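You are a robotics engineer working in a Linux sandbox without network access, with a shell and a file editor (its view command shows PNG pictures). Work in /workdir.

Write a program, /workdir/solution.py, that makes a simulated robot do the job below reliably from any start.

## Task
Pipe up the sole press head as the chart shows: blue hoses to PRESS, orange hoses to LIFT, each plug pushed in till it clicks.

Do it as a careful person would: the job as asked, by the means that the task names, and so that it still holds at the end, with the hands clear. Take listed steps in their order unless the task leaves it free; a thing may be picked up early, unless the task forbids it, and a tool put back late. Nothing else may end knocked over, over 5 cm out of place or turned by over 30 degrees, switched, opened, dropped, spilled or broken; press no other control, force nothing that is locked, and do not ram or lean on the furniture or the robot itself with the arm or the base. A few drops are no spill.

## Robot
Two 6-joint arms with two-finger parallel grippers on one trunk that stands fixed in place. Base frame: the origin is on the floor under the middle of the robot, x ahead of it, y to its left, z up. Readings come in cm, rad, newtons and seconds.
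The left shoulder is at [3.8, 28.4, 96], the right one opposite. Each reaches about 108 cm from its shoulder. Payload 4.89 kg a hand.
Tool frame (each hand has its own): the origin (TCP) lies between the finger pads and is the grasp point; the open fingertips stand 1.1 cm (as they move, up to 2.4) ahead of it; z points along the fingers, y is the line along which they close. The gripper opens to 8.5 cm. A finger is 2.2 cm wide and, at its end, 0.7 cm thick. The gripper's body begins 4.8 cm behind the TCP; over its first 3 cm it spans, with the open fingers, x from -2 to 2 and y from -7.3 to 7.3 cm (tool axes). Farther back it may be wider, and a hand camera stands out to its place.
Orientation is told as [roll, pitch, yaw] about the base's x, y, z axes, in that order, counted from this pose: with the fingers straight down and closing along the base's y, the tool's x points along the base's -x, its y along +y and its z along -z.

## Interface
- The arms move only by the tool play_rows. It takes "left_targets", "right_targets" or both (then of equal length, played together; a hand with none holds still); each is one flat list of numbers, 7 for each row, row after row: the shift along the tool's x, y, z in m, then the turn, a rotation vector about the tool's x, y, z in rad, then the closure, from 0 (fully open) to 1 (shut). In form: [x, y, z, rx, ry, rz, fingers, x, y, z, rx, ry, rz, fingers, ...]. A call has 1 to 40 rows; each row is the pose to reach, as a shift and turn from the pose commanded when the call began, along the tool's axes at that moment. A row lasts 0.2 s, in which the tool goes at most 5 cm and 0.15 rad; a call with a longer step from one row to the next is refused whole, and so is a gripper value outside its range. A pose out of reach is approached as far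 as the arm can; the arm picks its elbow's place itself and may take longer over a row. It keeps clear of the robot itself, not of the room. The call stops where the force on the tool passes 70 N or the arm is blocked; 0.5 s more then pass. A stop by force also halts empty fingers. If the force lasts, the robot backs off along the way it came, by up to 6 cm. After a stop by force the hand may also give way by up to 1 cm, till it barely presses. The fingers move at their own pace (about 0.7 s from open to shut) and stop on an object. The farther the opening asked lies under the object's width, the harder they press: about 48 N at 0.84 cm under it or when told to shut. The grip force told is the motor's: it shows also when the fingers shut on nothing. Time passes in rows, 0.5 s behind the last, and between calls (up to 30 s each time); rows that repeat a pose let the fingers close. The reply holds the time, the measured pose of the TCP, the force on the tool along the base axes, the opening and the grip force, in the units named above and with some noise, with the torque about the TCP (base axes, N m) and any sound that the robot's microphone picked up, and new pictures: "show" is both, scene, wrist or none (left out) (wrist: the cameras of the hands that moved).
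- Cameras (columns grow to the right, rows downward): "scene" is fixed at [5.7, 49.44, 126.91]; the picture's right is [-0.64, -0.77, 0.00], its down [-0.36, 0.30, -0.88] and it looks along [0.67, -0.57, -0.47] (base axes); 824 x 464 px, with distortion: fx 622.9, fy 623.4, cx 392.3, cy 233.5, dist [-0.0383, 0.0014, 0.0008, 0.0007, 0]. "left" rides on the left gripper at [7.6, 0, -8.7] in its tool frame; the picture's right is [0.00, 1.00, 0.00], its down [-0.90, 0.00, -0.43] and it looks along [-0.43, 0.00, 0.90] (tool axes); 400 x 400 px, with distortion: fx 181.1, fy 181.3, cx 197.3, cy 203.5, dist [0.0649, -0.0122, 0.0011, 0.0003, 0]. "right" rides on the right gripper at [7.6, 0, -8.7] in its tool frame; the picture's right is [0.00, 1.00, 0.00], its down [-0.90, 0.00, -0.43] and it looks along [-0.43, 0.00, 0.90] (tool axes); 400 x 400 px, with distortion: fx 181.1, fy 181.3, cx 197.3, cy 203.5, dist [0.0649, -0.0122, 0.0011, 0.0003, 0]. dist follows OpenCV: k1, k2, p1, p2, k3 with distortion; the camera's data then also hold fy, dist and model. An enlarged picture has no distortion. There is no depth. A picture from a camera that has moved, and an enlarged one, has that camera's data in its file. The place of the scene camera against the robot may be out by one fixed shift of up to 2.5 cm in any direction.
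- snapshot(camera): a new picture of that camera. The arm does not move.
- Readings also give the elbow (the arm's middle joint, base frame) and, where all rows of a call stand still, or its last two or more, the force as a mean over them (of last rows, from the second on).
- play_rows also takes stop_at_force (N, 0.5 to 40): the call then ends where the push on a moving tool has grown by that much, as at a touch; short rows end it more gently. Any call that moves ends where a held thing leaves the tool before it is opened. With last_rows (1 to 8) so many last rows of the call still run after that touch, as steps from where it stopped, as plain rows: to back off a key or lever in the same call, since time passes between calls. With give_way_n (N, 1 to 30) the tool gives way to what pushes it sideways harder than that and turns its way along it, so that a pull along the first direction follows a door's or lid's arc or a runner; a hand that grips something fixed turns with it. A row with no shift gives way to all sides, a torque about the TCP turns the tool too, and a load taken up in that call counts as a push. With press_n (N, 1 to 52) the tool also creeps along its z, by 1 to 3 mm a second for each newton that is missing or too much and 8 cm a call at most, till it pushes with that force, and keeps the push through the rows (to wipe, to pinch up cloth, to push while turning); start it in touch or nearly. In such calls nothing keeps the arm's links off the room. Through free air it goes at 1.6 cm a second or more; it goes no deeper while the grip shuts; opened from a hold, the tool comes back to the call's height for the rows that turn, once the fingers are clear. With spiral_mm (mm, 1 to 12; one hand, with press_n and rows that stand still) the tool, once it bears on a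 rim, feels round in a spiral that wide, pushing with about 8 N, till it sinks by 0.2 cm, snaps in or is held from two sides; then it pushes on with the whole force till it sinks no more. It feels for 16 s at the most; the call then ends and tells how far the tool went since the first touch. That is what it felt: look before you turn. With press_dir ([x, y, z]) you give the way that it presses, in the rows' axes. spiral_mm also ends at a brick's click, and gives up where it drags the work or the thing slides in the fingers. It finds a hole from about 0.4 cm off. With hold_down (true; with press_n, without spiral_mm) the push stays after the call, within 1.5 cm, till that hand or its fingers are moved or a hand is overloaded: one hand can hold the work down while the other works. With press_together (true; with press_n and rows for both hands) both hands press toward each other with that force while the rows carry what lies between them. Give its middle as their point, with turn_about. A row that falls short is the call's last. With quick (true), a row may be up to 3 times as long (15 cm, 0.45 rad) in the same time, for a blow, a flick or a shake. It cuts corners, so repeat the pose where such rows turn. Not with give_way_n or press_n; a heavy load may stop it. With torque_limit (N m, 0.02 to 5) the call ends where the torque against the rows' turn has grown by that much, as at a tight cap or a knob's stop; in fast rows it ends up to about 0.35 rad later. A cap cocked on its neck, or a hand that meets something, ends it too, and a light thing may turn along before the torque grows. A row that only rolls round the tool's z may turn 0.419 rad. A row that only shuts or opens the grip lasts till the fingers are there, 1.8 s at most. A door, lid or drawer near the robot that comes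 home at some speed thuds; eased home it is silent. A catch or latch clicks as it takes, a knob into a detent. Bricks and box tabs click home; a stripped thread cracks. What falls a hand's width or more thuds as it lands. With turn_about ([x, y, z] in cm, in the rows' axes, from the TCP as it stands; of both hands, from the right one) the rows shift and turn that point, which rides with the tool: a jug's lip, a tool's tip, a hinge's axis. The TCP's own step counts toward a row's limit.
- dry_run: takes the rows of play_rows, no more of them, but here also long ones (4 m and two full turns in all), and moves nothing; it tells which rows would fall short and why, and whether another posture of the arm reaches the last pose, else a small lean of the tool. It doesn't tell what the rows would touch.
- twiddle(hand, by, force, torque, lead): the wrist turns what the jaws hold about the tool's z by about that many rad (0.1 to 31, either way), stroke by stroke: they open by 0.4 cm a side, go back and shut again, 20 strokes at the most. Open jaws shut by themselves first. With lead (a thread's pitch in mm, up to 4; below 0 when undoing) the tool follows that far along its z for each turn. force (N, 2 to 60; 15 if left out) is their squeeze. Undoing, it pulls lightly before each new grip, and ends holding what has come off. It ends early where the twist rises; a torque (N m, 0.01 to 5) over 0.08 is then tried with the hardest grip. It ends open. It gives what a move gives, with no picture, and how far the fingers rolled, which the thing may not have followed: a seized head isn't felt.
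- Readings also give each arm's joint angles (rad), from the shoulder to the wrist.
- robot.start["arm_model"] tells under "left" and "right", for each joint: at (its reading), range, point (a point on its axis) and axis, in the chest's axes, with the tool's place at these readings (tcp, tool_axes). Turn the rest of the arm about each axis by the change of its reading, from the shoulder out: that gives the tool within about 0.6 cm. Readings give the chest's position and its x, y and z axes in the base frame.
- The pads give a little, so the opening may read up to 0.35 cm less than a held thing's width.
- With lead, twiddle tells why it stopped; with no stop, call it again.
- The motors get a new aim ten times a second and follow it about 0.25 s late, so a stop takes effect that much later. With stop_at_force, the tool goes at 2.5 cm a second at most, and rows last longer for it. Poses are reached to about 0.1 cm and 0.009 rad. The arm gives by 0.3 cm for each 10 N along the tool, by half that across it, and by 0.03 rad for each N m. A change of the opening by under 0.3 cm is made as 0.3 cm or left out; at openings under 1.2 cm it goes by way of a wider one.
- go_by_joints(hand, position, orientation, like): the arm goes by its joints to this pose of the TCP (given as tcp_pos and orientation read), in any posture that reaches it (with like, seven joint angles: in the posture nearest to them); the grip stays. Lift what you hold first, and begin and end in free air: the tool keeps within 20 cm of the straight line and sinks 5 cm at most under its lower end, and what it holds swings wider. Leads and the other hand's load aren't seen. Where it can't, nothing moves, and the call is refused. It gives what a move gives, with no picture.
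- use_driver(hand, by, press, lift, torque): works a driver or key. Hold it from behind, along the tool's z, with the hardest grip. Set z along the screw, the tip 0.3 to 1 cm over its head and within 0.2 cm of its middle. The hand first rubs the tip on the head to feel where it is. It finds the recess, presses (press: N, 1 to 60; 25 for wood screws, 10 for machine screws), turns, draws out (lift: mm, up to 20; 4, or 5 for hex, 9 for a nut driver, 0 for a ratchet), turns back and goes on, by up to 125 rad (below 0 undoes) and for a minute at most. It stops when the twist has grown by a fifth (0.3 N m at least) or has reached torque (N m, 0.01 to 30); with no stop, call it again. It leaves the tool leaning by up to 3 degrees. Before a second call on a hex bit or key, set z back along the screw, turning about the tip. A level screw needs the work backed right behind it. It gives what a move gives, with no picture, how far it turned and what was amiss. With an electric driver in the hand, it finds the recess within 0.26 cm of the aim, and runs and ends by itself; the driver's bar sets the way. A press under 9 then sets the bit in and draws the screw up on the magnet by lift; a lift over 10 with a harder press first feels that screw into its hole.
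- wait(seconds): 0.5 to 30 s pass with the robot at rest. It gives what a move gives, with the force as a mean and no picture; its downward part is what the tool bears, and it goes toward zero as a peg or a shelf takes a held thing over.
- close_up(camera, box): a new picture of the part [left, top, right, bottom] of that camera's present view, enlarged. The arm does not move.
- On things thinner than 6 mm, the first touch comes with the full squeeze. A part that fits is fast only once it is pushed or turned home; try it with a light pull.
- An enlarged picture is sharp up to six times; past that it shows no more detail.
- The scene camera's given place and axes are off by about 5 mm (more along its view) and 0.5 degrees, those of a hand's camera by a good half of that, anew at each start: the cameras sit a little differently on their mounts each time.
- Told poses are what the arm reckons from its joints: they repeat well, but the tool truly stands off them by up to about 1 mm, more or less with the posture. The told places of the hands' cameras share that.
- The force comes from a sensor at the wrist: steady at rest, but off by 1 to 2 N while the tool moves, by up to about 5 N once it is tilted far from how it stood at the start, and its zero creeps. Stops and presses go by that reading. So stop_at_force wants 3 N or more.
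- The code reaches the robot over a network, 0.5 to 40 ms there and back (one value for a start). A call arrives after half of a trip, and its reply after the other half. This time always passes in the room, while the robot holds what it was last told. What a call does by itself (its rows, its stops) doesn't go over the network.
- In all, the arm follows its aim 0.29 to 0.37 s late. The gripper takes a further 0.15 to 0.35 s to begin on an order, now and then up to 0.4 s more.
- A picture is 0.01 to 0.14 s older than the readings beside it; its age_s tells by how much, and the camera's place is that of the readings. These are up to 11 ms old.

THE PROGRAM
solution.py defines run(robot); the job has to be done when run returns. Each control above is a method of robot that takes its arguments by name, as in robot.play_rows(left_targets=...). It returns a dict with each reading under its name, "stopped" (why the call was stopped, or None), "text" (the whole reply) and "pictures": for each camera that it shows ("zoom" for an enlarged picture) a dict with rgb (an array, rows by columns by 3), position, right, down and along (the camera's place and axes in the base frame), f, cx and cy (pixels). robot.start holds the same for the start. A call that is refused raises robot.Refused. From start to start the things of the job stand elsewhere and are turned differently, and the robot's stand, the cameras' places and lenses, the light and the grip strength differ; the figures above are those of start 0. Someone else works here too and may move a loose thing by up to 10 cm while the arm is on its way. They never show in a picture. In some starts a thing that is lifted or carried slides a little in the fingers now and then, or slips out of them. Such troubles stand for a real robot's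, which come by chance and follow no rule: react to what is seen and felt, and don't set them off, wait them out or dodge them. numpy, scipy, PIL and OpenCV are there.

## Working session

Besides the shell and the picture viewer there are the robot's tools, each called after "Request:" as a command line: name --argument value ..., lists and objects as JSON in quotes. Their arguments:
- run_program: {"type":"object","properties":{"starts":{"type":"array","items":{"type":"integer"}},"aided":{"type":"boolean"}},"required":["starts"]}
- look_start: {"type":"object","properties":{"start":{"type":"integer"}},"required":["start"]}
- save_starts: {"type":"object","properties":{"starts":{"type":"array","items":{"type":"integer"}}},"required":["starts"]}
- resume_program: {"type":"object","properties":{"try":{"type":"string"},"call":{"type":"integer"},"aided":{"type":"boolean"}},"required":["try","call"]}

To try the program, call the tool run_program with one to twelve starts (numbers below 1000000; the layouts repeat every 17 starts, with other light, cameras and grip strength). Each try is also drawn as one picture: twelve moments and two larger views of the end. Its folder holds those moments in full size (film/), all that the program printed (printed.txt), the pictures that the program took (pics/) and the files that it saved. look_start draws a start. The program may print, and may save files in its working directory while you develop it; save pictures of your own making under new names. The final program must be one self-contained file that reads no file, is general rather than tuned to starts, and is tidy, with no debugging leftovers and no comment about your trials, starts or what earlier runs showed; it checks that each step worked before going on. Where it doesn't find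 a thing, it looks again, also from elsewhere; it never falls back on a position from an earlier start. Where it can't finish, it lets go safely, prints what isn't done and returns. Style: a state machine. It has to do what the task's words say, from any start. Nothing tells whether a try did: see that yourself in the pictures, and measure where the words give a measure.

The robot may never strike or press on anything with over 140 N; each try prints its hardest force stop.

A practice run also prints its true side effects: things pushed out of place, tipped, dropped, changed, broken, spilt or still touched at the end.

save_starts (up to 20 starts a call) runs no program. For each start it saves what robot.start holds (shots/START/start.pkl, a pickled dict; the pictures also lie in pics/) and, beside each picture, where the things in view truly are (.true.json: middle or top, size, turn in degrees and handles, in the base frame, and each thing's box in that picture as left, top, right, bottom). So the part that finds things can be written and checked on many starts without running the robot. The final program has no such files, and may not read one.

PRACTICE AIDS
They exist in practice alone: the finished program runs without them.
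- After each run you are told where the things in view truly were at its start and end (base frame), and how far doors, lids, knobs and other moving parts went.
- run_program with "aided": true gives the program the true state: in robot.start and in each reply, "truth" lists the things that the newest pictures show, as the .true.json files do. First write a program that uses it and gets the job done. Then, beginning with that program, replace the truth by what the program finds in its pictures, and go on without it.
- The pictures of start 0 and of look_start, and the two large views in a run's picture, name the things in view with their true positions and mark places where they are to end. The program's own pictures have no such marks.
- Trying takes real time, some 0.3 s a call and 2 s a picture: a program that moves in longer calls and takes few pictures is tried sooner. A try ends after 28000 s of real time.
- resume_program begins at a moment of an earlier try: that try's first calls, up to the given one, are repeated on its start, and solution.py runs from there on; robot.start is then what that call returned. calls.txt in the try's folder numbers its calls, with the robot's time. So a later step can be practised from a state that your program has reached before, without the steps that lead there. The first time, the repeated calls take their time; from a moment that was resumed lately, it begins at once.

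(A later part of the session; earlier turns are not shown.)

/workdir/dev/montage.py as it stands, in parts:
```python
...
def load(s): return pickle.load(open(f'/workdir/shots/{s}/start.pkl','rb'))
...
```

View /workdir/view/s0.png

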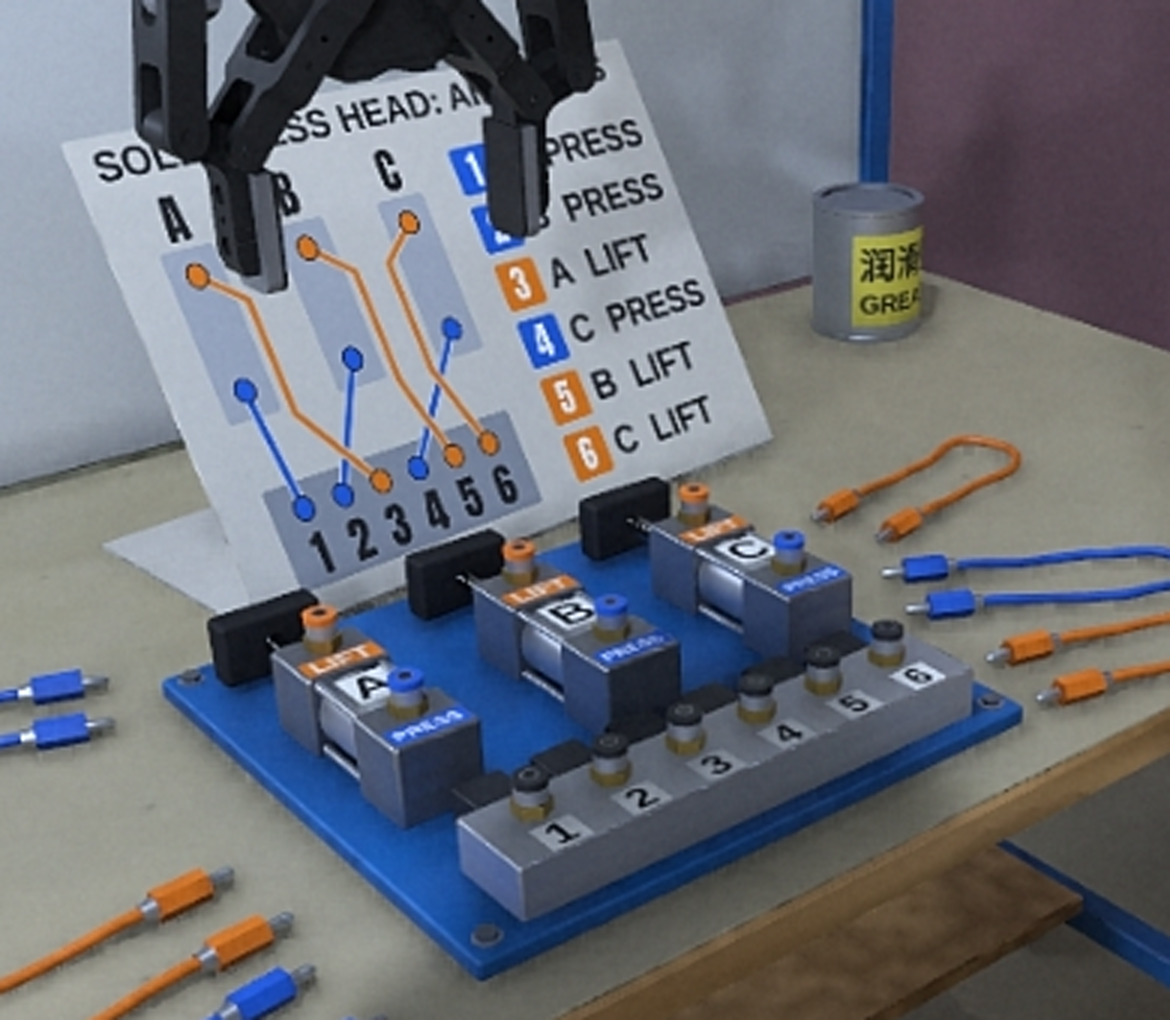

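View /workdir/view/scenes0.png

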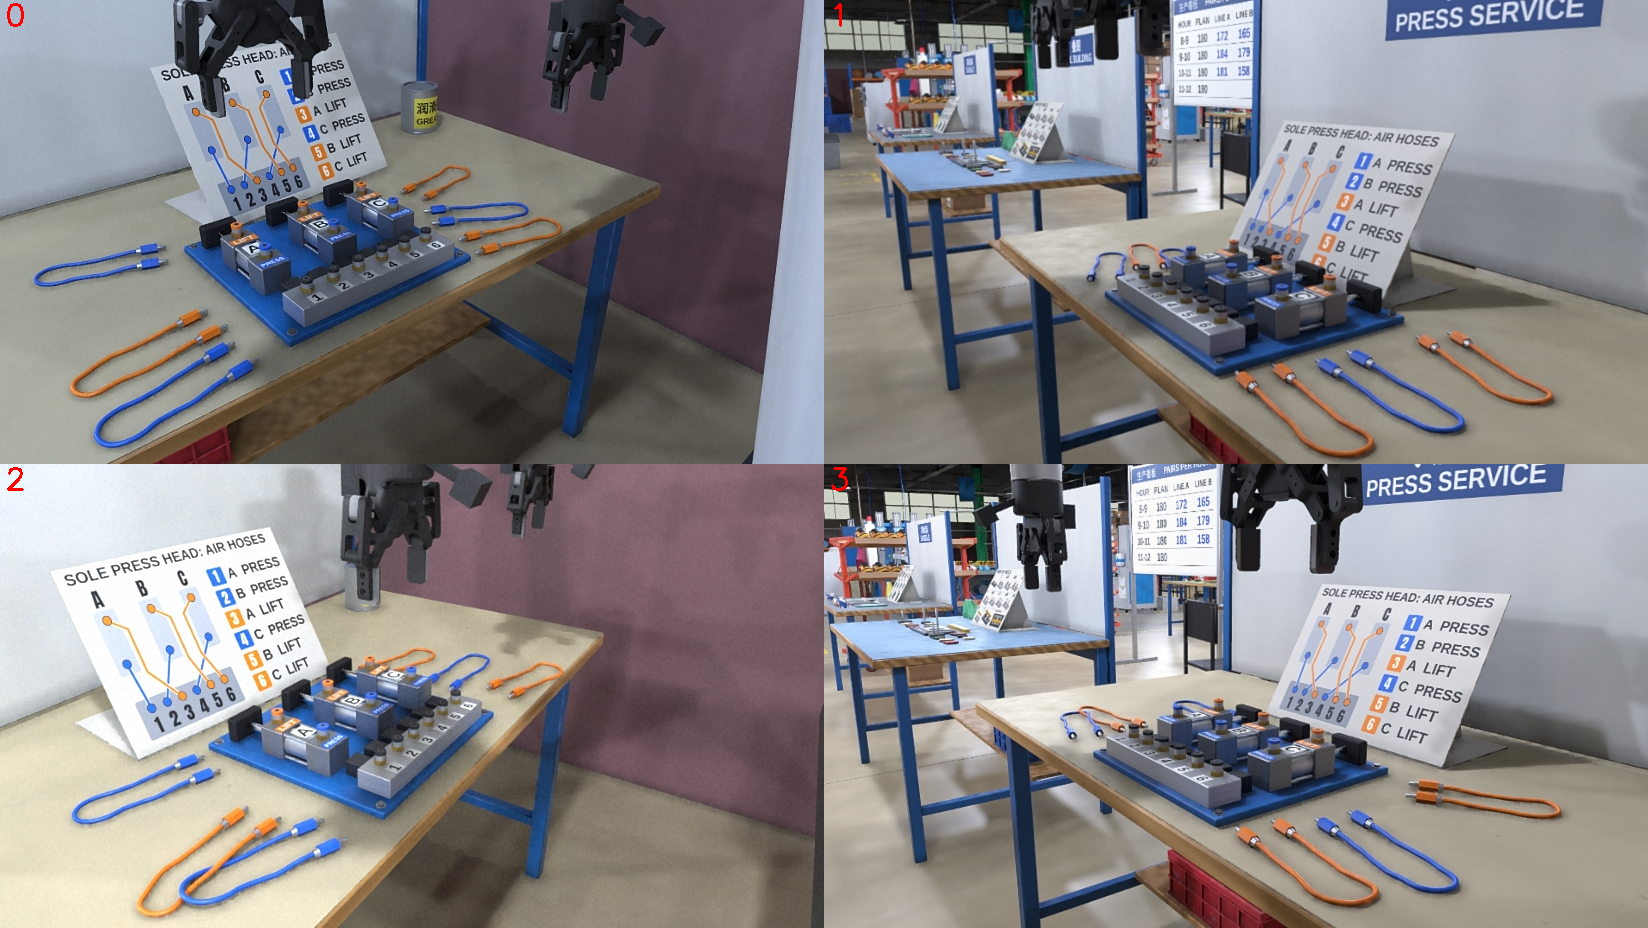

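View /workdir/view/scenes4.png

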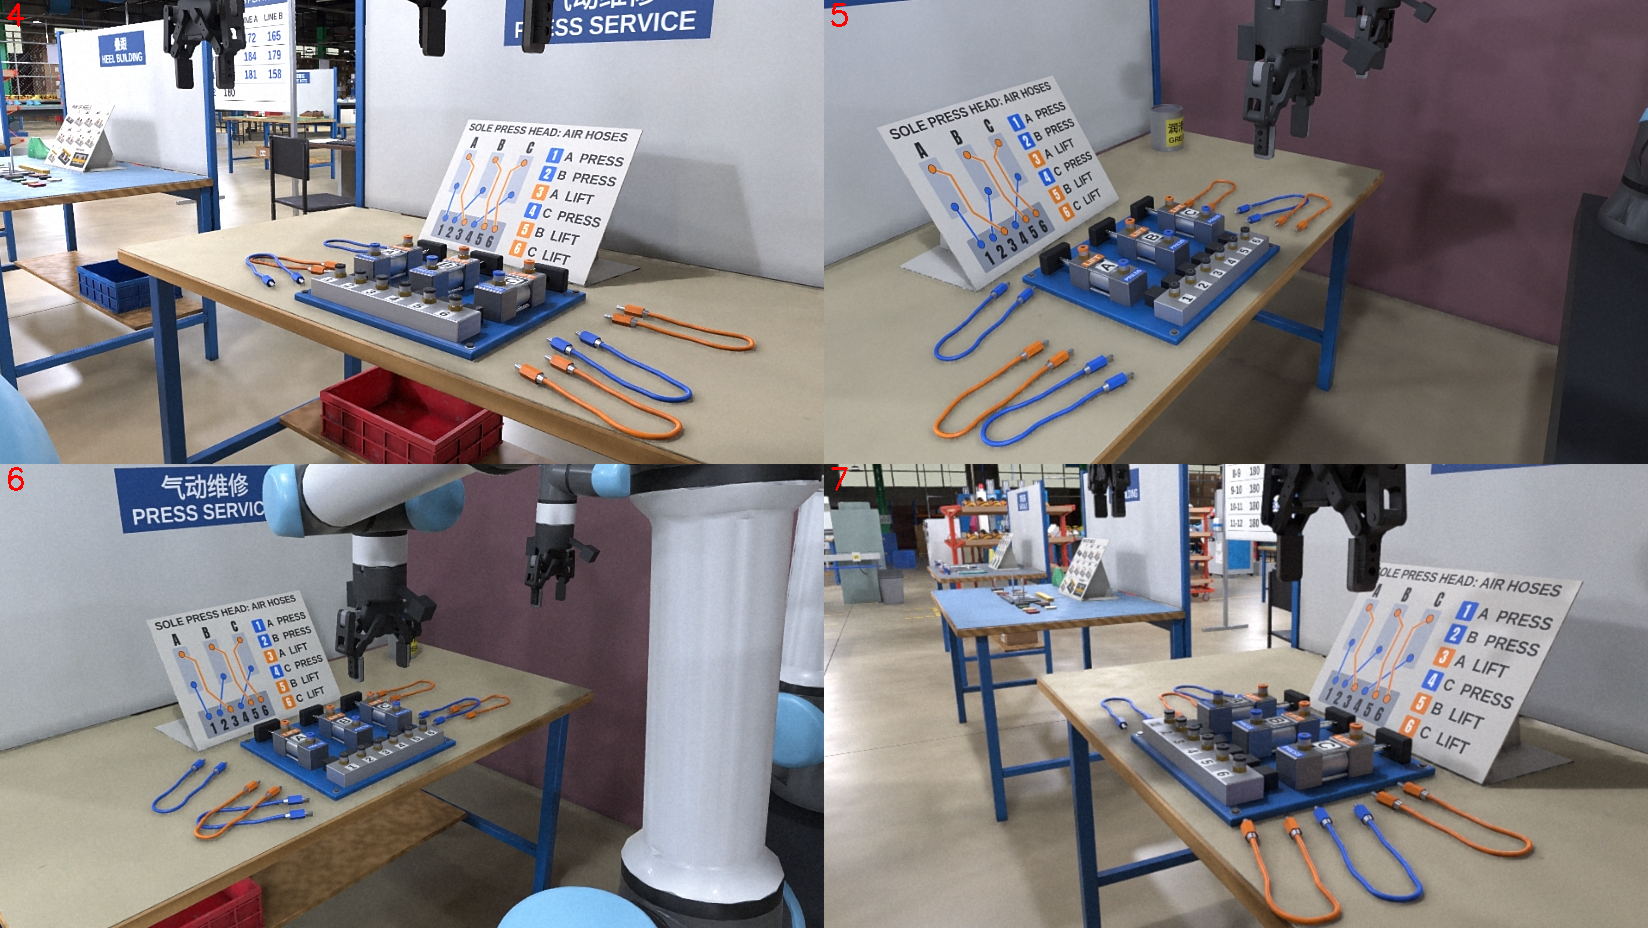

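View /workdir/view/scenes8.png

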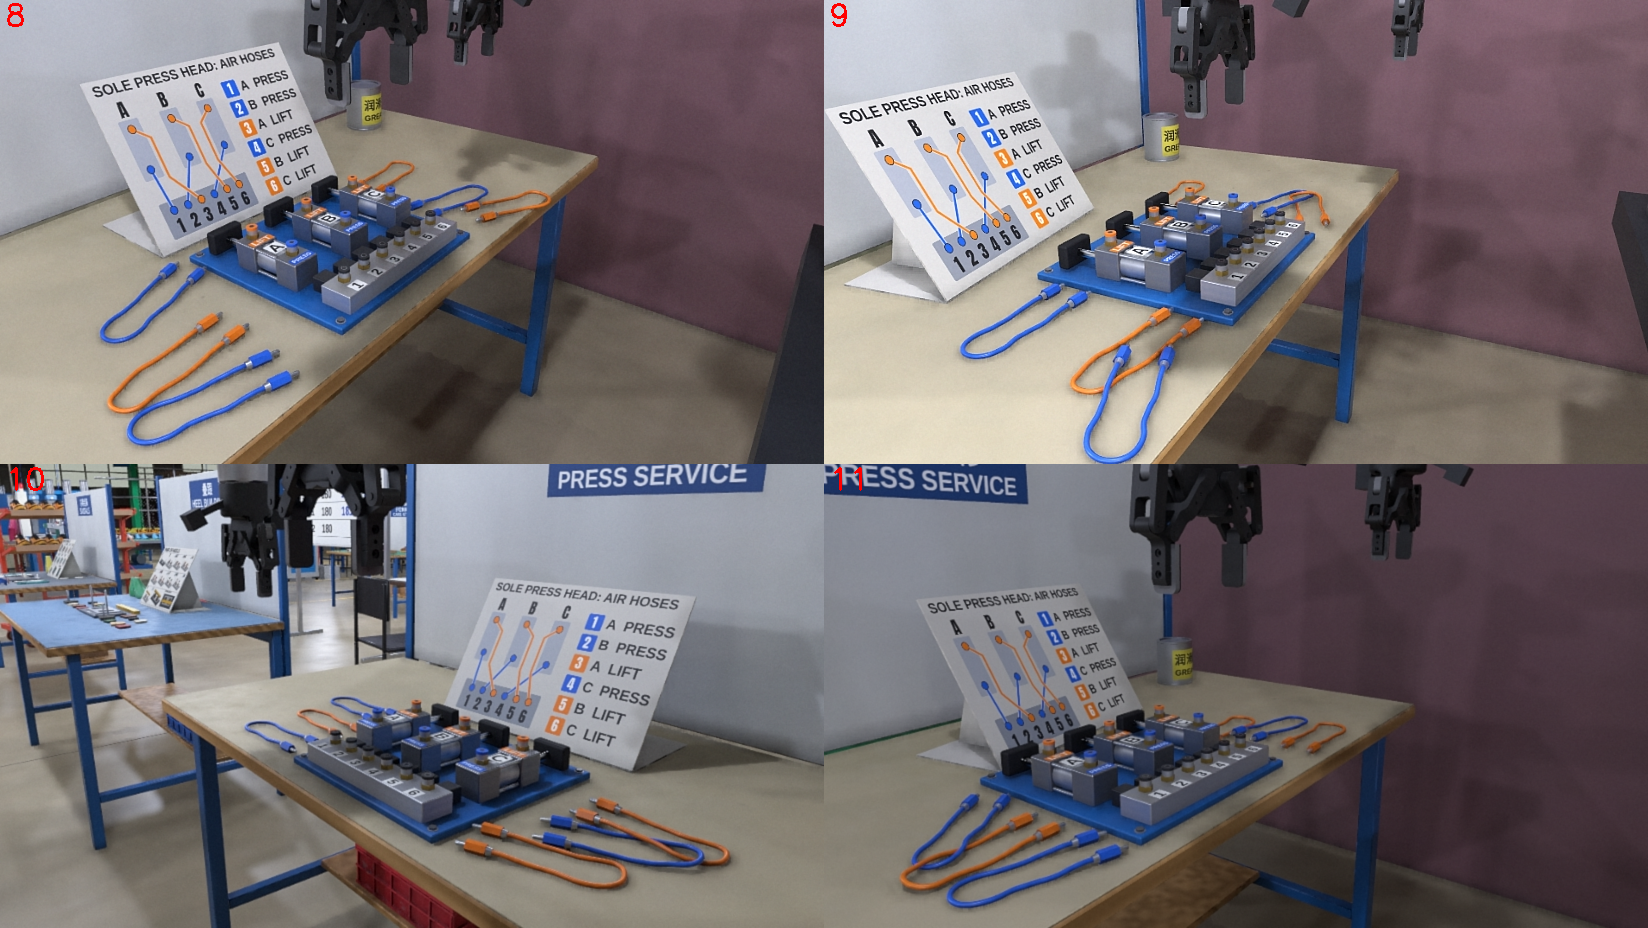

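View /workdir/view/scenes12.png

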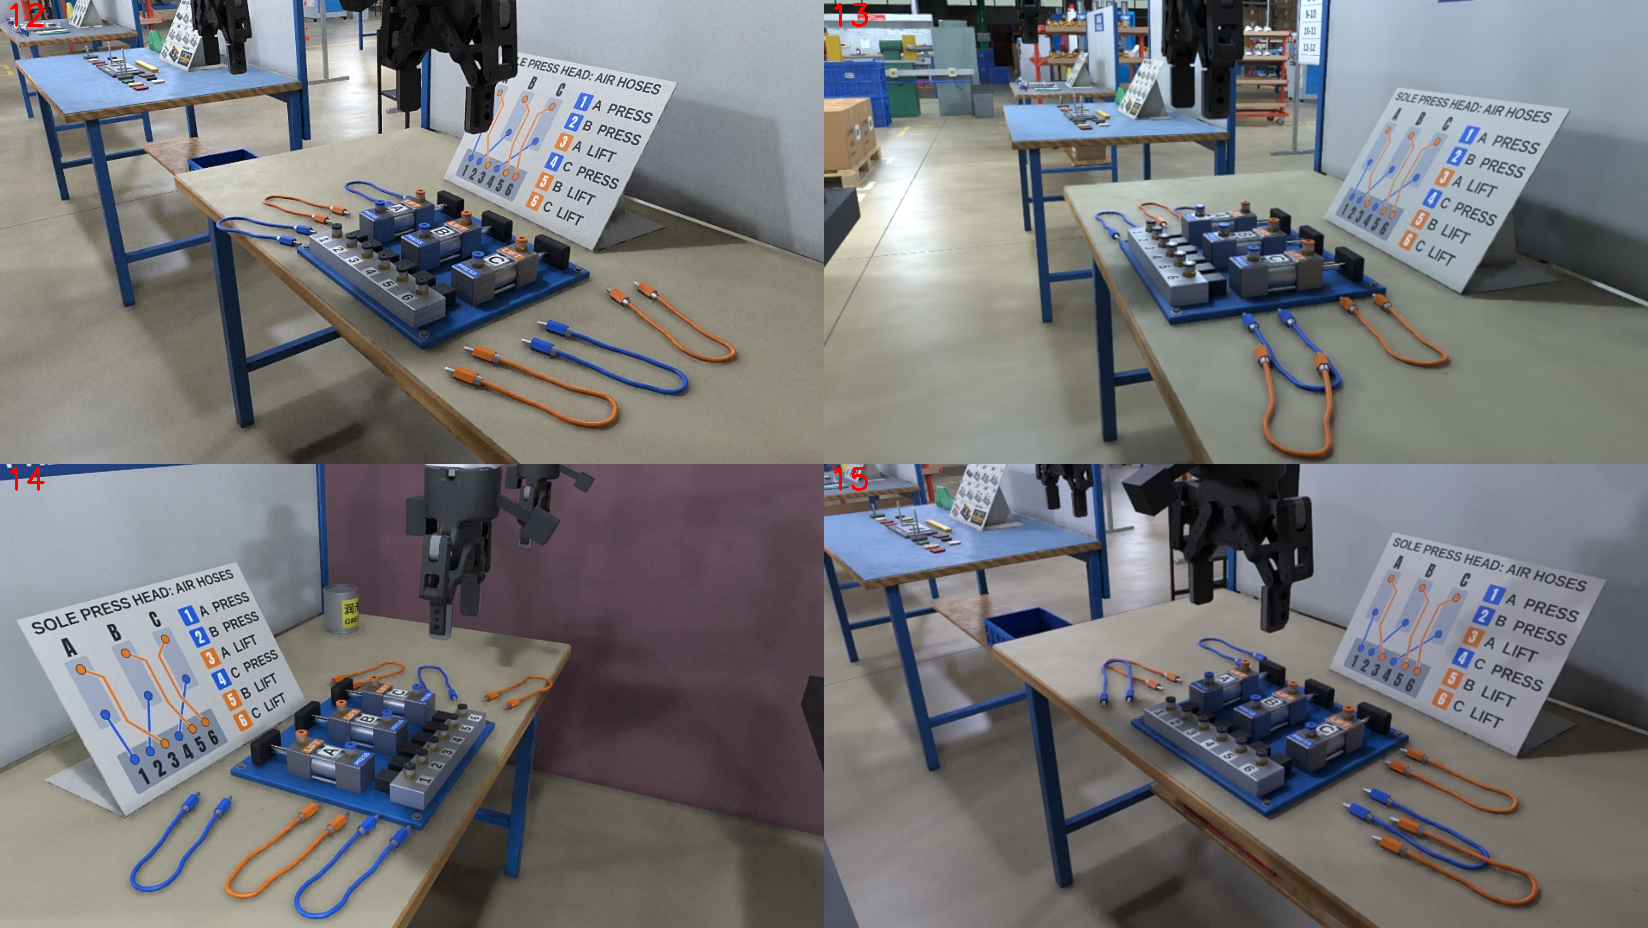

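```bash
cd /workdir; cat > dev/tab.py <<'E'
import pickle, json, numpy as np
import cv2
W=420
tiles=[]
for s in range(17):
    d=pickle.load(open(f'shots/{s}/start.pkl','rb'))
    th={}
    for c in ['scene','left','right']:
        for t in json.load(open(f'shots/{s}/pics/000_{c}.true.json'))['things']:
            th[(t['name'],tuple(t['centre']))]=t
    print(s,d['left_tcp_pos'],d['right_tcp_pos'],d['left_orientation'],d['right_orientation'],d['chest position'],d['pictures']['scene']['position'],round(d['pictures']['scene']['f']),round(d['pictures']['left']['f']),round(d['pictures']['right']['f']), set(k[0] for k in th), set(k[1][2] for k in th))
    im=np.full((260,W,3),255,np.uint8)
    def P(p): return (int(W/2-p[1]*3.5),int(250-(p[0]-45)*3.5))
    for k,t in th.items():
        col=(255,0,0) if 'blue' in k[0] else (0,128,255)
        if 'corners' in t: cv2.polylines(im,[np.array([P(p) for p in t['corners']])],True,col,1)
        else: cv2.circle(im,P(t['centre']),3,col,-1)
    for x in (60,80,100): cv2.line(im,P((x,-60)),P((x,60)),(200,200,200))
    for y in (-40,-20,0,20,40): cv2.line(im,P((50,y)),P((110,y)),(200,200,200))
    cv2.putText(im,str(s),(5,20),0,.7,(0,0,0),2)
    tiles.append(im)
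while len(tiles)<20: tiles.append(tiles[0]*0)
cv2.imwrite('view/layouts.png',np.vstack([np.hstack(tiles[i:i+4]) for i in range(0,20,4)]))
E
python3 dev/tab.py; python3 -c "import cv2,scipy,numpy,PIL;print(cv2.__version__,scipy.__version__,numpy.__version__,PIL.__version__)"; python3 -c "import matplotlib; print(matplotlib.__version__)"; python3 -c "import mujoco"; which gcc g++
```

```text
0 [59.85, 19.83, 108.62] [53.79, -25.26, 101.52] [0.0, 0.0, 0.0] [0.0, -0.002, 0.0] [-0.02, 0.01, 96.0] [  5.7   49.44 126.91] 623 181 181 {'orange air hose', 'blue hose plug', 'orange hose plug', 'blue air hose'} {74.4, 74.7}
1 [61.24, 27.94, 111.48] [52.24, -20.16, 111.01] [0.0, 0.0, 0.0] [0.0, 0.0, 0.0] [0.01, -0.01, 96.01] [ 26.83 -74.17 108.3 ] 623 181 181 {'orange air hose', 'blue hose plug', 'orange hose plug', 'blue air hose'} {74.4, 74.7}
2 [61.74, 13.32, 106.06] [66.83, -37.31, 103.38] [0.0, 0.0, 0.0] [-0.001, 0.0, 0.0] [-0.0, 0.0, 96.0] [ 27.43  65.9  124.22] 623 181 181 {'orange air hose', 'blue hose plug', 'orange hose plug', 'blue air hose'} {74.6, 74.7, 74.4}
3 [64.03, 21.86, 102.06] [63.97, -33.13, 105.93] [0.0, 0.0, 0.0] [0.0, 0.0, 0.0] [-0.01, 0.0, 96.01] [ 27.72 -71.5  106.84] 623 181 181 {'orange air hose', 'blue hose plug', 'orange hose plug', 'blue air hose'} {74.6, 74.7, 74.4}
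4 [52.84, 18.72, 107.55] [50.9, -23.42, 110.32] [0.0, 0.0, 0.0] [0.0, 0.0, 0.0] [-0.01, 0.0, 96.01] [  9.82 -50.72 107.39] 623 181 181 {'orange air hose', 'blue hose plug', 'orange hose plug', 'blue air hose'} {74.7, 74.4}
5 [51.09, 23.06, 106.59] [56.02, -23.1, 106.53] [-0.002, 0.002, 0.002] [0.0, 0.0, 0.0] [0.01, 0.0, 96.0] [ 26.19  80.44 127.29] 574 181 181 {'orange air hose', 'blue hose plug', 'orange hose plug', 'blue air hose'} {74.6, 74.4, 74.7}
6 [54.16, 14.43, 104.04] [58.96, -37.7, 105.52] [0.0, 0.0, 0.0] [-0.002, 0.0, 0.0] [0.0, 0.01, 96.01] [ -7.56  72.77 133.37] 623 181 181 {'orange air hose', 'blue hose plug', 'orange hose plug', 'blue air hose'} {74.6, 74.4, 74.7, 74.9}
7 [65.97, 33.04, 110.05] [62.67, -29.36, 104.52] [0.0, -0.002, 0.0] [0.0, 0.0, 0.0] [-0.0, -0.0, 96.02] [ 32.26 -70.29 109.17] 623 181 181 {'orange air hose', 'blue hose plug', 'orange hose plug', 'blue air hose'} {74.4, 74.7}
8 [54.88, 11.33, 110.25] [71.12, -37.36, 102.92] [0.0, -0.002, -0.002] [-0.002, -0.002, 0.0] [-0.0, 0.0, 96.0] [ 20.15  54.61 124.92] 608 181 181 {'orange air hose', 'blue hose plug', 'orange hose plug', 'blue air hose'} {74.4, 74.7}
9 [63.85, 16.5, 103.61] [54.07, -34.87, 104.93] [0.0, 0.0, 0.0] [0.0, 0.0, 0.0] [-0.0, -0.0, 96.0] [ 34.54  75.48 114.45] 623 181 181 {'orange air hose', 'blue hose plug', 'orange hose plug', 'blue air hose'} {74.6, 74.5, 74.7, 74.4}
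10 [64.99, 20.46, 102.41] [48.89, -27.37, 109.46] [0.0, 0.0, -0.002] [0.0, 0.0, 0.0] [-0.0, 0.02, 96.0] [ 23.3  -67.12 112.95] 623 181 181 {'orange air hose', 'blue hose plug', 'orange hose plug', 'blue air hose'} {74.6, 74.4, 74.5, 74.7}
11 [54.18, 14.45, 106.49] [54.09, -29.0, 108.12] [0.0, 0.0, 0.0] [0.0, 0.002, -0.001] [-0.01, 0.01, 96.01] [ 23.82  56.8  110.53] 623 181 181 {'orange air hose', 'blue hose plug', 'orange hose plug', 'blue air hose'} {74.6, 74.4, 74.7}
12 [54.21, 14.14, 106.72] [57.5, -27.34, 107.49] [0.0, 0.0, 0.0] [0.0, 0.0, 0.0] [-0.01, 0.02, 96.0] [ 23.44 -67.44 120.73] 623 181 181 {'orange air hose', 'blue hose plug', 'orange hose plug', 'blue air hose'} {74.4, 74.7}
13 [51.57, 21.96, 109.58] [61.74, -35.92, 104.11] [0.0, 0.0, 0.0] [-0.003, -0.002, 0.0] [0.0, 0.02, 95.99] [ 45.03 -85.46 109.44] 623 181 181 {'orange air hose', 'blue hose plug', 'orange hose plug', 'blue air hose'} {74.4, 74.5, 74.7}
14 [64.75, 19.6, 105.3] [69.32, -33.1, 105.51] [0.0, 0.0, 0.0] [0.0, 0.0, 0.0] [-0.01, -0.01, 96.02] [ 44.46  76.8  123.51] 600 181 181 {'orange air hose', 'blue hose plug', 'orange hose plug', 'blue air hose'} {74.4, 74.7}
15 [61.74, 28.3, 109.75] [48.93, -27.32, 109.87] [0.0, 0.0, 0.0] [0.0, 0.0, 0.0] [0.02, -0.01, 96.0] [ 16.39 -65.01 127.09] 623 181 181 {'orange air hose', 'blue hose plug', 'orange hose plug', 'blue air hose'} {74.6, 74.8, 74.7, 74.4}
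16 [62.01, 16.15, 106.8] [60.61, -39.37, 103.41] [-0.002, 0.002, -0.002] [-0.002, 0.0, -0.002] [-0.02, 0.0, 96.0] [ 22.29  59.65 118.93] 623 181 181 {'orange air hose', 'blue hose plug', 'orange hose plug', 'blue air hose'} {74.6, 74.4, 74.7}
4.12.0 1.16.1 2.3.5 12.3.0Traceback (most recent call last):
  File "<string>", line 1, in <module>
    import matplotlib; print(matplotlib.__version__)
    ^^^^^^^^^^^^^^^^^
ModuleNotFoundError: No module named 'matplotlib'
which: no gcc in (/usr/local/sbin:/usr/local/bin:/usr/sbin:/usr/bin:/sbin:/bin)
which: no g++ in (/usr/local/sbin:/usr/local/bin:/usr/sbin:/usr/bin:/sbin:/bin)
```

View /workdir/view/layouts.png

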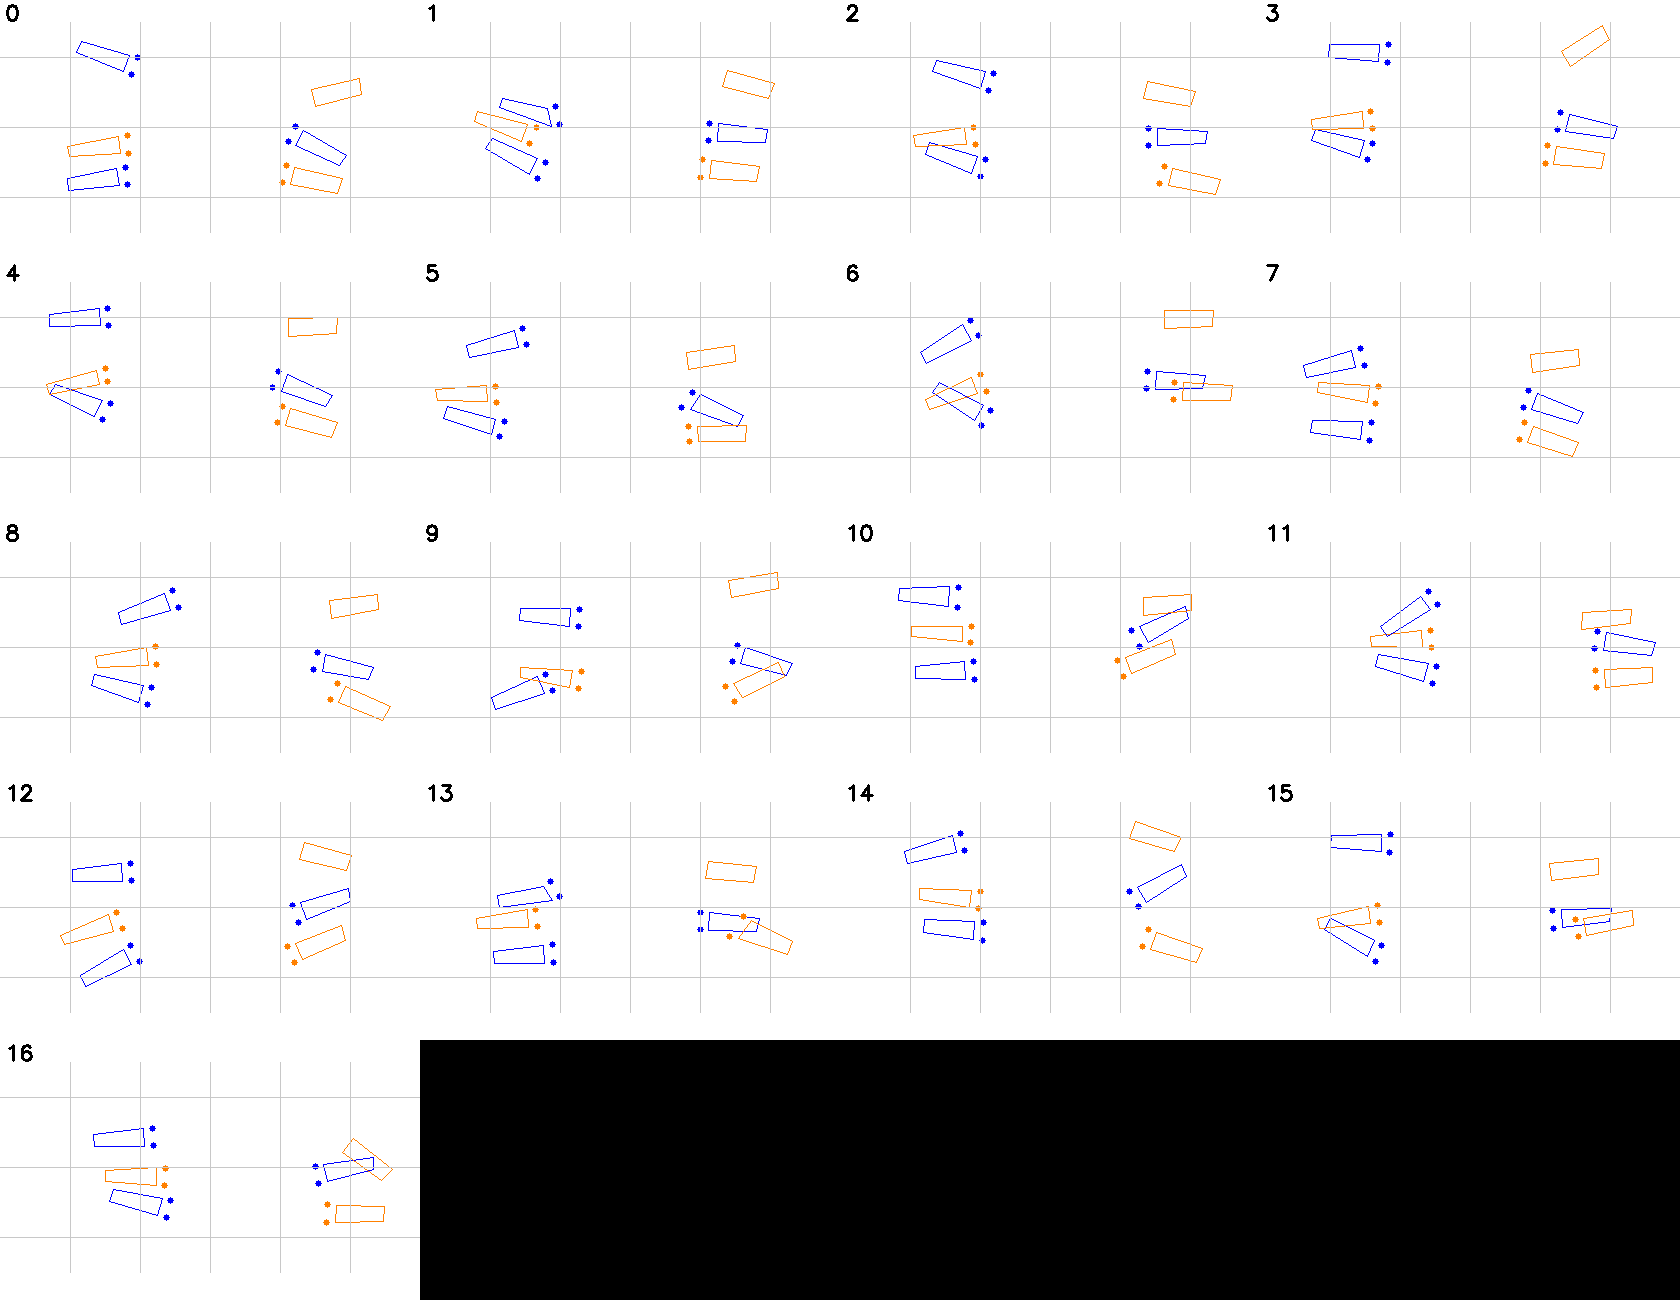

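```bash
cd /workdir; cat > dev/base.py <<'E'
import math, time, pickle, os
import numpy as np, cv2
from scipy.spatial.transform import Rotation as Rot

R0 = np.diag([-1.0, 1.0, -1.0])
UP = np.array([0, 0, 1.0])
def unit(v):
    v = np.asarray(v, float); return v / np.linalg.norm(v)
def rot(v): return Rot.from_rotvec(v).as_matrix()
def rotvec(R): return Rot.from_matrix(R).as_rotvec()
def frame(z, x):
    z = unit(z); y = unit(np.cross(z, x)); return np.column_stack([np.cross(y, z), y, z])

class Bot:
    def __init__(s, robot):
        s.r = robot; s.last = robot.start; s.n = 0
        s.cmd = {h: s.pose(h) for h in ('left', 'right')}
        s.grip = {h: max(0,1 - robot.start[h + '_gripper_width'] / 8.5) for h in ('left', 'right')}
    def pose(s, h):
        return (np.array(s.last[h + '_tcp_pos'], float), Rot.from_euler('xyz', s.last[h + '_orientation']).as_matrix() @ R0)
    def move(s, left=None, right=None, step=4.0, turn=0.13, grip=None, minrows=1, **kw):
        goals = {h: g for h, g in (('left', left), ('right', right)) if g is not None}
        n = minrows
        for h, (p, R) in goals.items():
            p0, Q = s.cmd[h]
            n = max(n, math.ceil(np.linalg.norm(p - p0) / step), math.ceil(np.linalg.norm(rotvec(Q.T @ R)) / turn))
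        assert n <= 40
        args = {}
        for h, (p, R) in goals.items():
            p0, Q = s.cmd[h]
            if grip is not None: s.grip[h] = grip
            d = Q.T @ (np.array(p) - p0) / 100; w = rotvec(Q.T @ R)
            args[h + '_targets'] = [float(v) for i in range(1, n + 1) for v in (*(d * i / n), *(w * i / n), s.grip[h])]
        s.last = s.r.play_rows(**args, **kw)
        for h, g in goals.items():
            p, R = s.pose(h)
            ok = not s.last['stopped'] and 'press_n' not in kw and np.linalg.norm(p - g[0]) < 0.5
            s.cmd[h] = (np.array(g[0], float), g[1]) if ok else (p, R)
            if not ok: print('  short', h, s.last['stopped'], np.round(p, 2), np.round(g[0], 2))
        return s.last
    def fingers(s, h, width, **kw):
        return s.move(**{h: s.cmd[h]}, grip=1 - width / 8.5, **kw)
    def save(s, name, pic):
        with open(name + '.pkl', 'wb') as f: pickle.dump(pic, f)
        cv2.imwrite(name + '.png', pic['rgb'][..., ::-1])
    def zoom(s, cam, box, name=None):
        r = s.r.close_up(camera=cam, box=box); pic = r['pictures']['zoom']
        if name: s.save(name, pic)
        return pic
    def snap(s, cam, name=None):
        r = s.r.snapshot(camera=cam); pic = r['pictures'][cam]
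        if name: s.save(name, pic)
        return pic

def look_pose(eye, target, xdir):
    """tool pose with the camera at eye looking at target; xdir: rough picture-down direction"""
    a = unit(np.array(target) - np.array(eye)); r = unit(np.cross(xdir, a)); d = np.cross(a, r)
    C = np.column_stack([r, d, a])
    Ct = np.column_stack([[0, 1, 0], unit([-0.902, 0, -0.4316]), unit([-0.4316, 0, 0.902])])
    R = C @ Ct.T
    return np.array(eye) - R @ np.array([7.6, 0, -8.7]), R
E
cat > dev/e1.py <<'E'
def run(robot):
    b = Bot(robot)
    print(os.getcwd(), os.listdir('.'))
    print([a for a in dir(robot) if not a.startswith('_')])
    i=0
    for eye,tg in [((74,8,106),(76,2,78)),((60,0,100),(75,0,78)),((72,22,100),(75,2,78))]:
        t=time.time()
        r=b.move(left=look_pose(eye,tg,[1,0,0]))
        print(r['text'] if i==0 else r['left_tcp_pos'], time.time()-t)
        p=b.snap('left',f'v{i}'); print(time.time()-t)
        z=b.zoom('left',[70,70,330,330],f'z{i}'); print({k:(v.shape if k=='rgb' else v) for k,v in z.items()},time.time()-t)
        i+=1
    b.move(left=look_pose((66,26,100),(67,26,74),[1,0,0]))
    z=b.zoom('left',[100,100,300,300],f'z{i}')
    z=b.zoom('left',[150,160,217,227],f'z{i+1}'); print({k:(v.shape if k=='rgb' else v) for k,v in z.items()})
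    z=b.zoom('scene',[180,160,480,350],f'z{i+2}'); print({k:(v.shape if k=='rgb' else v) for k,v in z.items()})
E
cat dev/base.py dev/e1.py > solution.py
```

```text
(no output)
```

Request:
run_program --starts '[0]'

```text
start 0: the program ran to its end; ended at 9 s after 13 calls; force stops 0; side effects: none; picture: runs/002_start0/film.png
truly, at the start (base frame, cm): blue air hose middle [64.7, 34.2, 74.4]; blue hose plug middle [63.7, 23.6, 74.7], turned -111.0 degrees; blue hose plug middle [68.6, 24.2, 74.7], turned -36.0 degrees; blue air hose middle [73.5, -32.6, 74.4]; blue hose plug middle [75.9, -22.3, 74.7], turned -147.0 degrees; blue hose plug middle [80.4, -24.5, 74.7], turned -70.0 degrees; orange air hose middle [74.2, 33.8, 74.4]; orange hose plug middle [72.7, 23.2, 74.7], turned -39.0 degrees; orange hose plug middle [77.7, 23.7, 74.7], turned -59.0 degrees; blue air hose middle [100.9, 31.3, 74.4]; blue hose plug middle [95.2, 22.3, 74.7], turned -138.0 degrees; blue hose plug middle [99.9, 20.7, 74.7], turned -63.0 degrees; orange air hose middle [64.3, -31.3, 74.4]; orange hose plug middle [64.2, -20.6, 74.7], turned -60.0 degrees; orange hose plug middle [69.1, -21.8, 74.7], turned -85.0 degrees; orange air hose middle [90.2, -37.3, 74.4]
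truly, at the end (base frame, cm): blue air hose middle [64.7, 34.2, 74.4]; blue hose plug middle [63.7, 23.6, 74.7], turned -111.0 degrees; blue hose plug middle [68.6, 24.2, 74.7], turned -36.0 degrees; blue air hose middle [73.5, -32.6, 74.4]; blue hose plug middle [75.9, -22.3, 74.7], turned -147.0 degrees; blue hose plug middle [80.4, -24.5, 74.7], turned -70.0 degrees; orange air hose middle [74.2, 33.8, 74.4]; orange hose plug middle [72.7, 23.2, 74.7], turned -39.0 degrees; orange hose plug middle [77.7, 23.7, 74.7], turned -59.0 degrees; blue air hose middle [100.9, 31.3, 74.4]; blue hose plug middle [95.2, 22.3, 74.7], turned -138.0 degrees; blue hose plug middle [99.9, 20.7, 74.7], turned -63.0 degrees; orange air hose middle [64.3, -31.3, 74.4]; orange hose plug middle [64.2, -20.6, 74.7], turned -60.0 degrees; orange hose plug middle [69.1, -21.8, 74.7], turned -85.0 degrees; orange air hose middle [90.2, -37.3, 74.4]
/workdir/runs/002_start0 ['.link', 'solution.py', 'printed.txt', 'pics']
['Refused', 'start']
t: 2.3
left_tcp_pos: [77.87, 5.72, 95.31]
left_orientation: [-0.225, 0.365, -0.084]
left_wrist_force: [1.0, -1.0, -1.2]
left_torque: [0.08, 0.21, -0.1]
left_gripper_width: 8.5
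left_grasp_force: 0.0
left_joint angles: [0.218, 1.066, 0.0, 0.401, 1.134, 1.3, 0.129]
left_elbow: [42.19, 33.3, 116.6]
right_tcp_pos: [53.79, -25.26, 101.53]
right_orientation: [0.0, -0.002, 0.0]
right_wrist_force: [0.0, 0.1, -0.2]
right_torque: [-0.03, -0.02, -0.01]
right_gripper_width: 8.5
right_grasp_force: 0.0
right_joint angles: [0.07, 0.04, 0.0, 1.861, 1.902, 1.571, 0.07]
right_elbow: [7.7, -41.22, 138.5]
left joints allow a turn about the tool's z of: [3.142, -2.793]
chest position: [-0.02, 0.02, 96.0]
chest axes: [[1.0, -0.0001, 0.0], [0.0001, 1.0, -0.0001], [0.0, 0.0001, 1.0]] 1.4521634578704834
2.102651834487915
{'position': array([ 73.81,   8.09, 105.82]), 'right': array([ 0.0031,  0.9778, -0.2093]), 'down': array([0.9974, 0.0121, 0.0713]), 'along': array([ 0.0723, -0.209 , -0.9752]), 'f': 286.5, 'cx': 196.1, 'cy': 205.5, 'age_s': 0.026, 'rgb': (400, 400, 3)} 2.563985586166382
[68.86, -0.0, 92.57] 1.1865873336791992
1.7651638984680176
{'position': array([59.95,  0.11, 99.81]), 'right': array([-0.0017,  1.    , -0.0034]), 'down': array([0.8244, 0.0033, 0.566 ]), 'along': array([ 0.566 , -0.0018, -0.8244]), 'f': 286.5, 'cx': 196.1, 'cy': 205.5, 'age_s': 0.043, 'rgb': (400, 400, 3)} 2.2240962982177734
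[76.22, 14.79, 92.07] 1.4158618450164795
2.216881275177002
{'position': array([71.82, 21.99, 99.9 ]), 'right': array([-6.000e-04,  7.406e-01, -6.719e-01]), 'down': array([0.9946, 0.0702, 0.0764]), 'along': array([ 0.1039, -0.6682, -0.7367]), 'f': 286.5, 'cx': 196.1, 'cy': 205.5, 'age_s': 0.026, 'rgb': (400, 400, 3)} 2.625525951385498
{'position': array([65.89, 26.16, 99.93]), 'right': array([-5.0e-04,  1.0e+00, -5.6e-03]), 'down': array([9.992e-01, 8.000e-04, 3.990e-02]), 'along': array([ 0.0399, -0.0055, -0.9992]), 'f': 1083.7, 'cx': 281.9, 'cy': 259.3, 'age_s': 0.026, 'rgb': (400, 400, 3)}
{'position': array([  5.7 ,  49.44, 126.91]), 'right': array([-0.644, -0.765,  0.   ]), 'down': array([-0.3606,  0.3036, -0.8819]), 'along': array([ 0.6747, -0.5679, -0.4714]), 'f': 1500.4, 'cx': 563.4, 'cy': 178.0, 'age_s': 0.052, 'rgb': (460, 824, 3)}
```

```bash
cd /workdir; cat > dev/mont.py <<'E'
import sys, cv2, numpy as np
# usage: mont.py out cols scale files...
out,cols,sc=sys.argv[1],int(sys.argv[2]),float(sys.argv[3])
ims=[]
import os
for f in sys.argv[4:]:
    im=cv2.imread(f)
    if im is None: continue
    im=cv2.resize(im,None,fx=sc,fy=sc,interpolation=cv2.INTER_CUBIC if sc>1 else cv2.INTER_AREA)
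    cv2.putText(im,os.path.basename(f)[:-4],(3,14),0,.5,(0,255,0),1); ims.append(im)
H=max(i.shape[0] for i in ims);W=max(i.shape[1] for i in ims)
ims=[cv2.copyMakeBorder(i,0,H-i.shape[0],0,W-i.shape[1],0) for i in ims]
while len(ims)%cols: ims.append(ims[0]*0)
cv2.imwrite('/workdir/view/'+out+'.png',np.vstack([np.hstack(ims[i:i+cols]) for i in range(0,len(ims),cols)]))
E
cd runs/002_start0; ls . pics film; cat calls.txt; python3 ../../dev/mont.py m 3 1.4 z0.png z1.png z2.png z3.png z4.png v0.png
```

```text
.:
calls.txt
film
film.png
pics
printed.txt
solution.py
v0.pkl
v0.png
v1.pkl
v1.png
v2.pkl
v2.png
z0.pkl
z0.png
z1.pkl
z1.png
z2.pkl
z2.png
z3.pkl
z3.png
z4.pkl
z4.png
z5.pkl
z5.png

film:
00_0s.png
01_0s.png
02_0s.png
03_6s.png
04_6s.png
05_6s.png
06_6s.png
07_6s.png
08_6s.png
09_9s.png
10_9s.png
11_9s.png

pics:
000_left.json
000_left.png
000_right.json
000_right.png
000_scene.json
000_scene.png
002_left.json
002_left.png
003_zoom.json
003_zoom.png
005_left.json
005_left.png
006_zoom.json
006_zoom.png
009_left.json
009_left.png
010_zoom.json
010_zoom.png
012_zoom.json
012_zoom.png
013_zoom.json
013_zoom.png
014_zoom.json
014_zoom.png
1 2.3 s play_rows
2 2.3 s snapshot
3 2.3 s close_up
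4 4.2 s play_rows
5 4.2 s snapshot
6 4.2 s close_up
7 6.5 s play_rows
8 6.5 s snapshot
9 6.5 s close_up
10 8.4 s play_rows
11 8.4 s close_up
12 8.5 s close_up
13 8.5 s close_up
```

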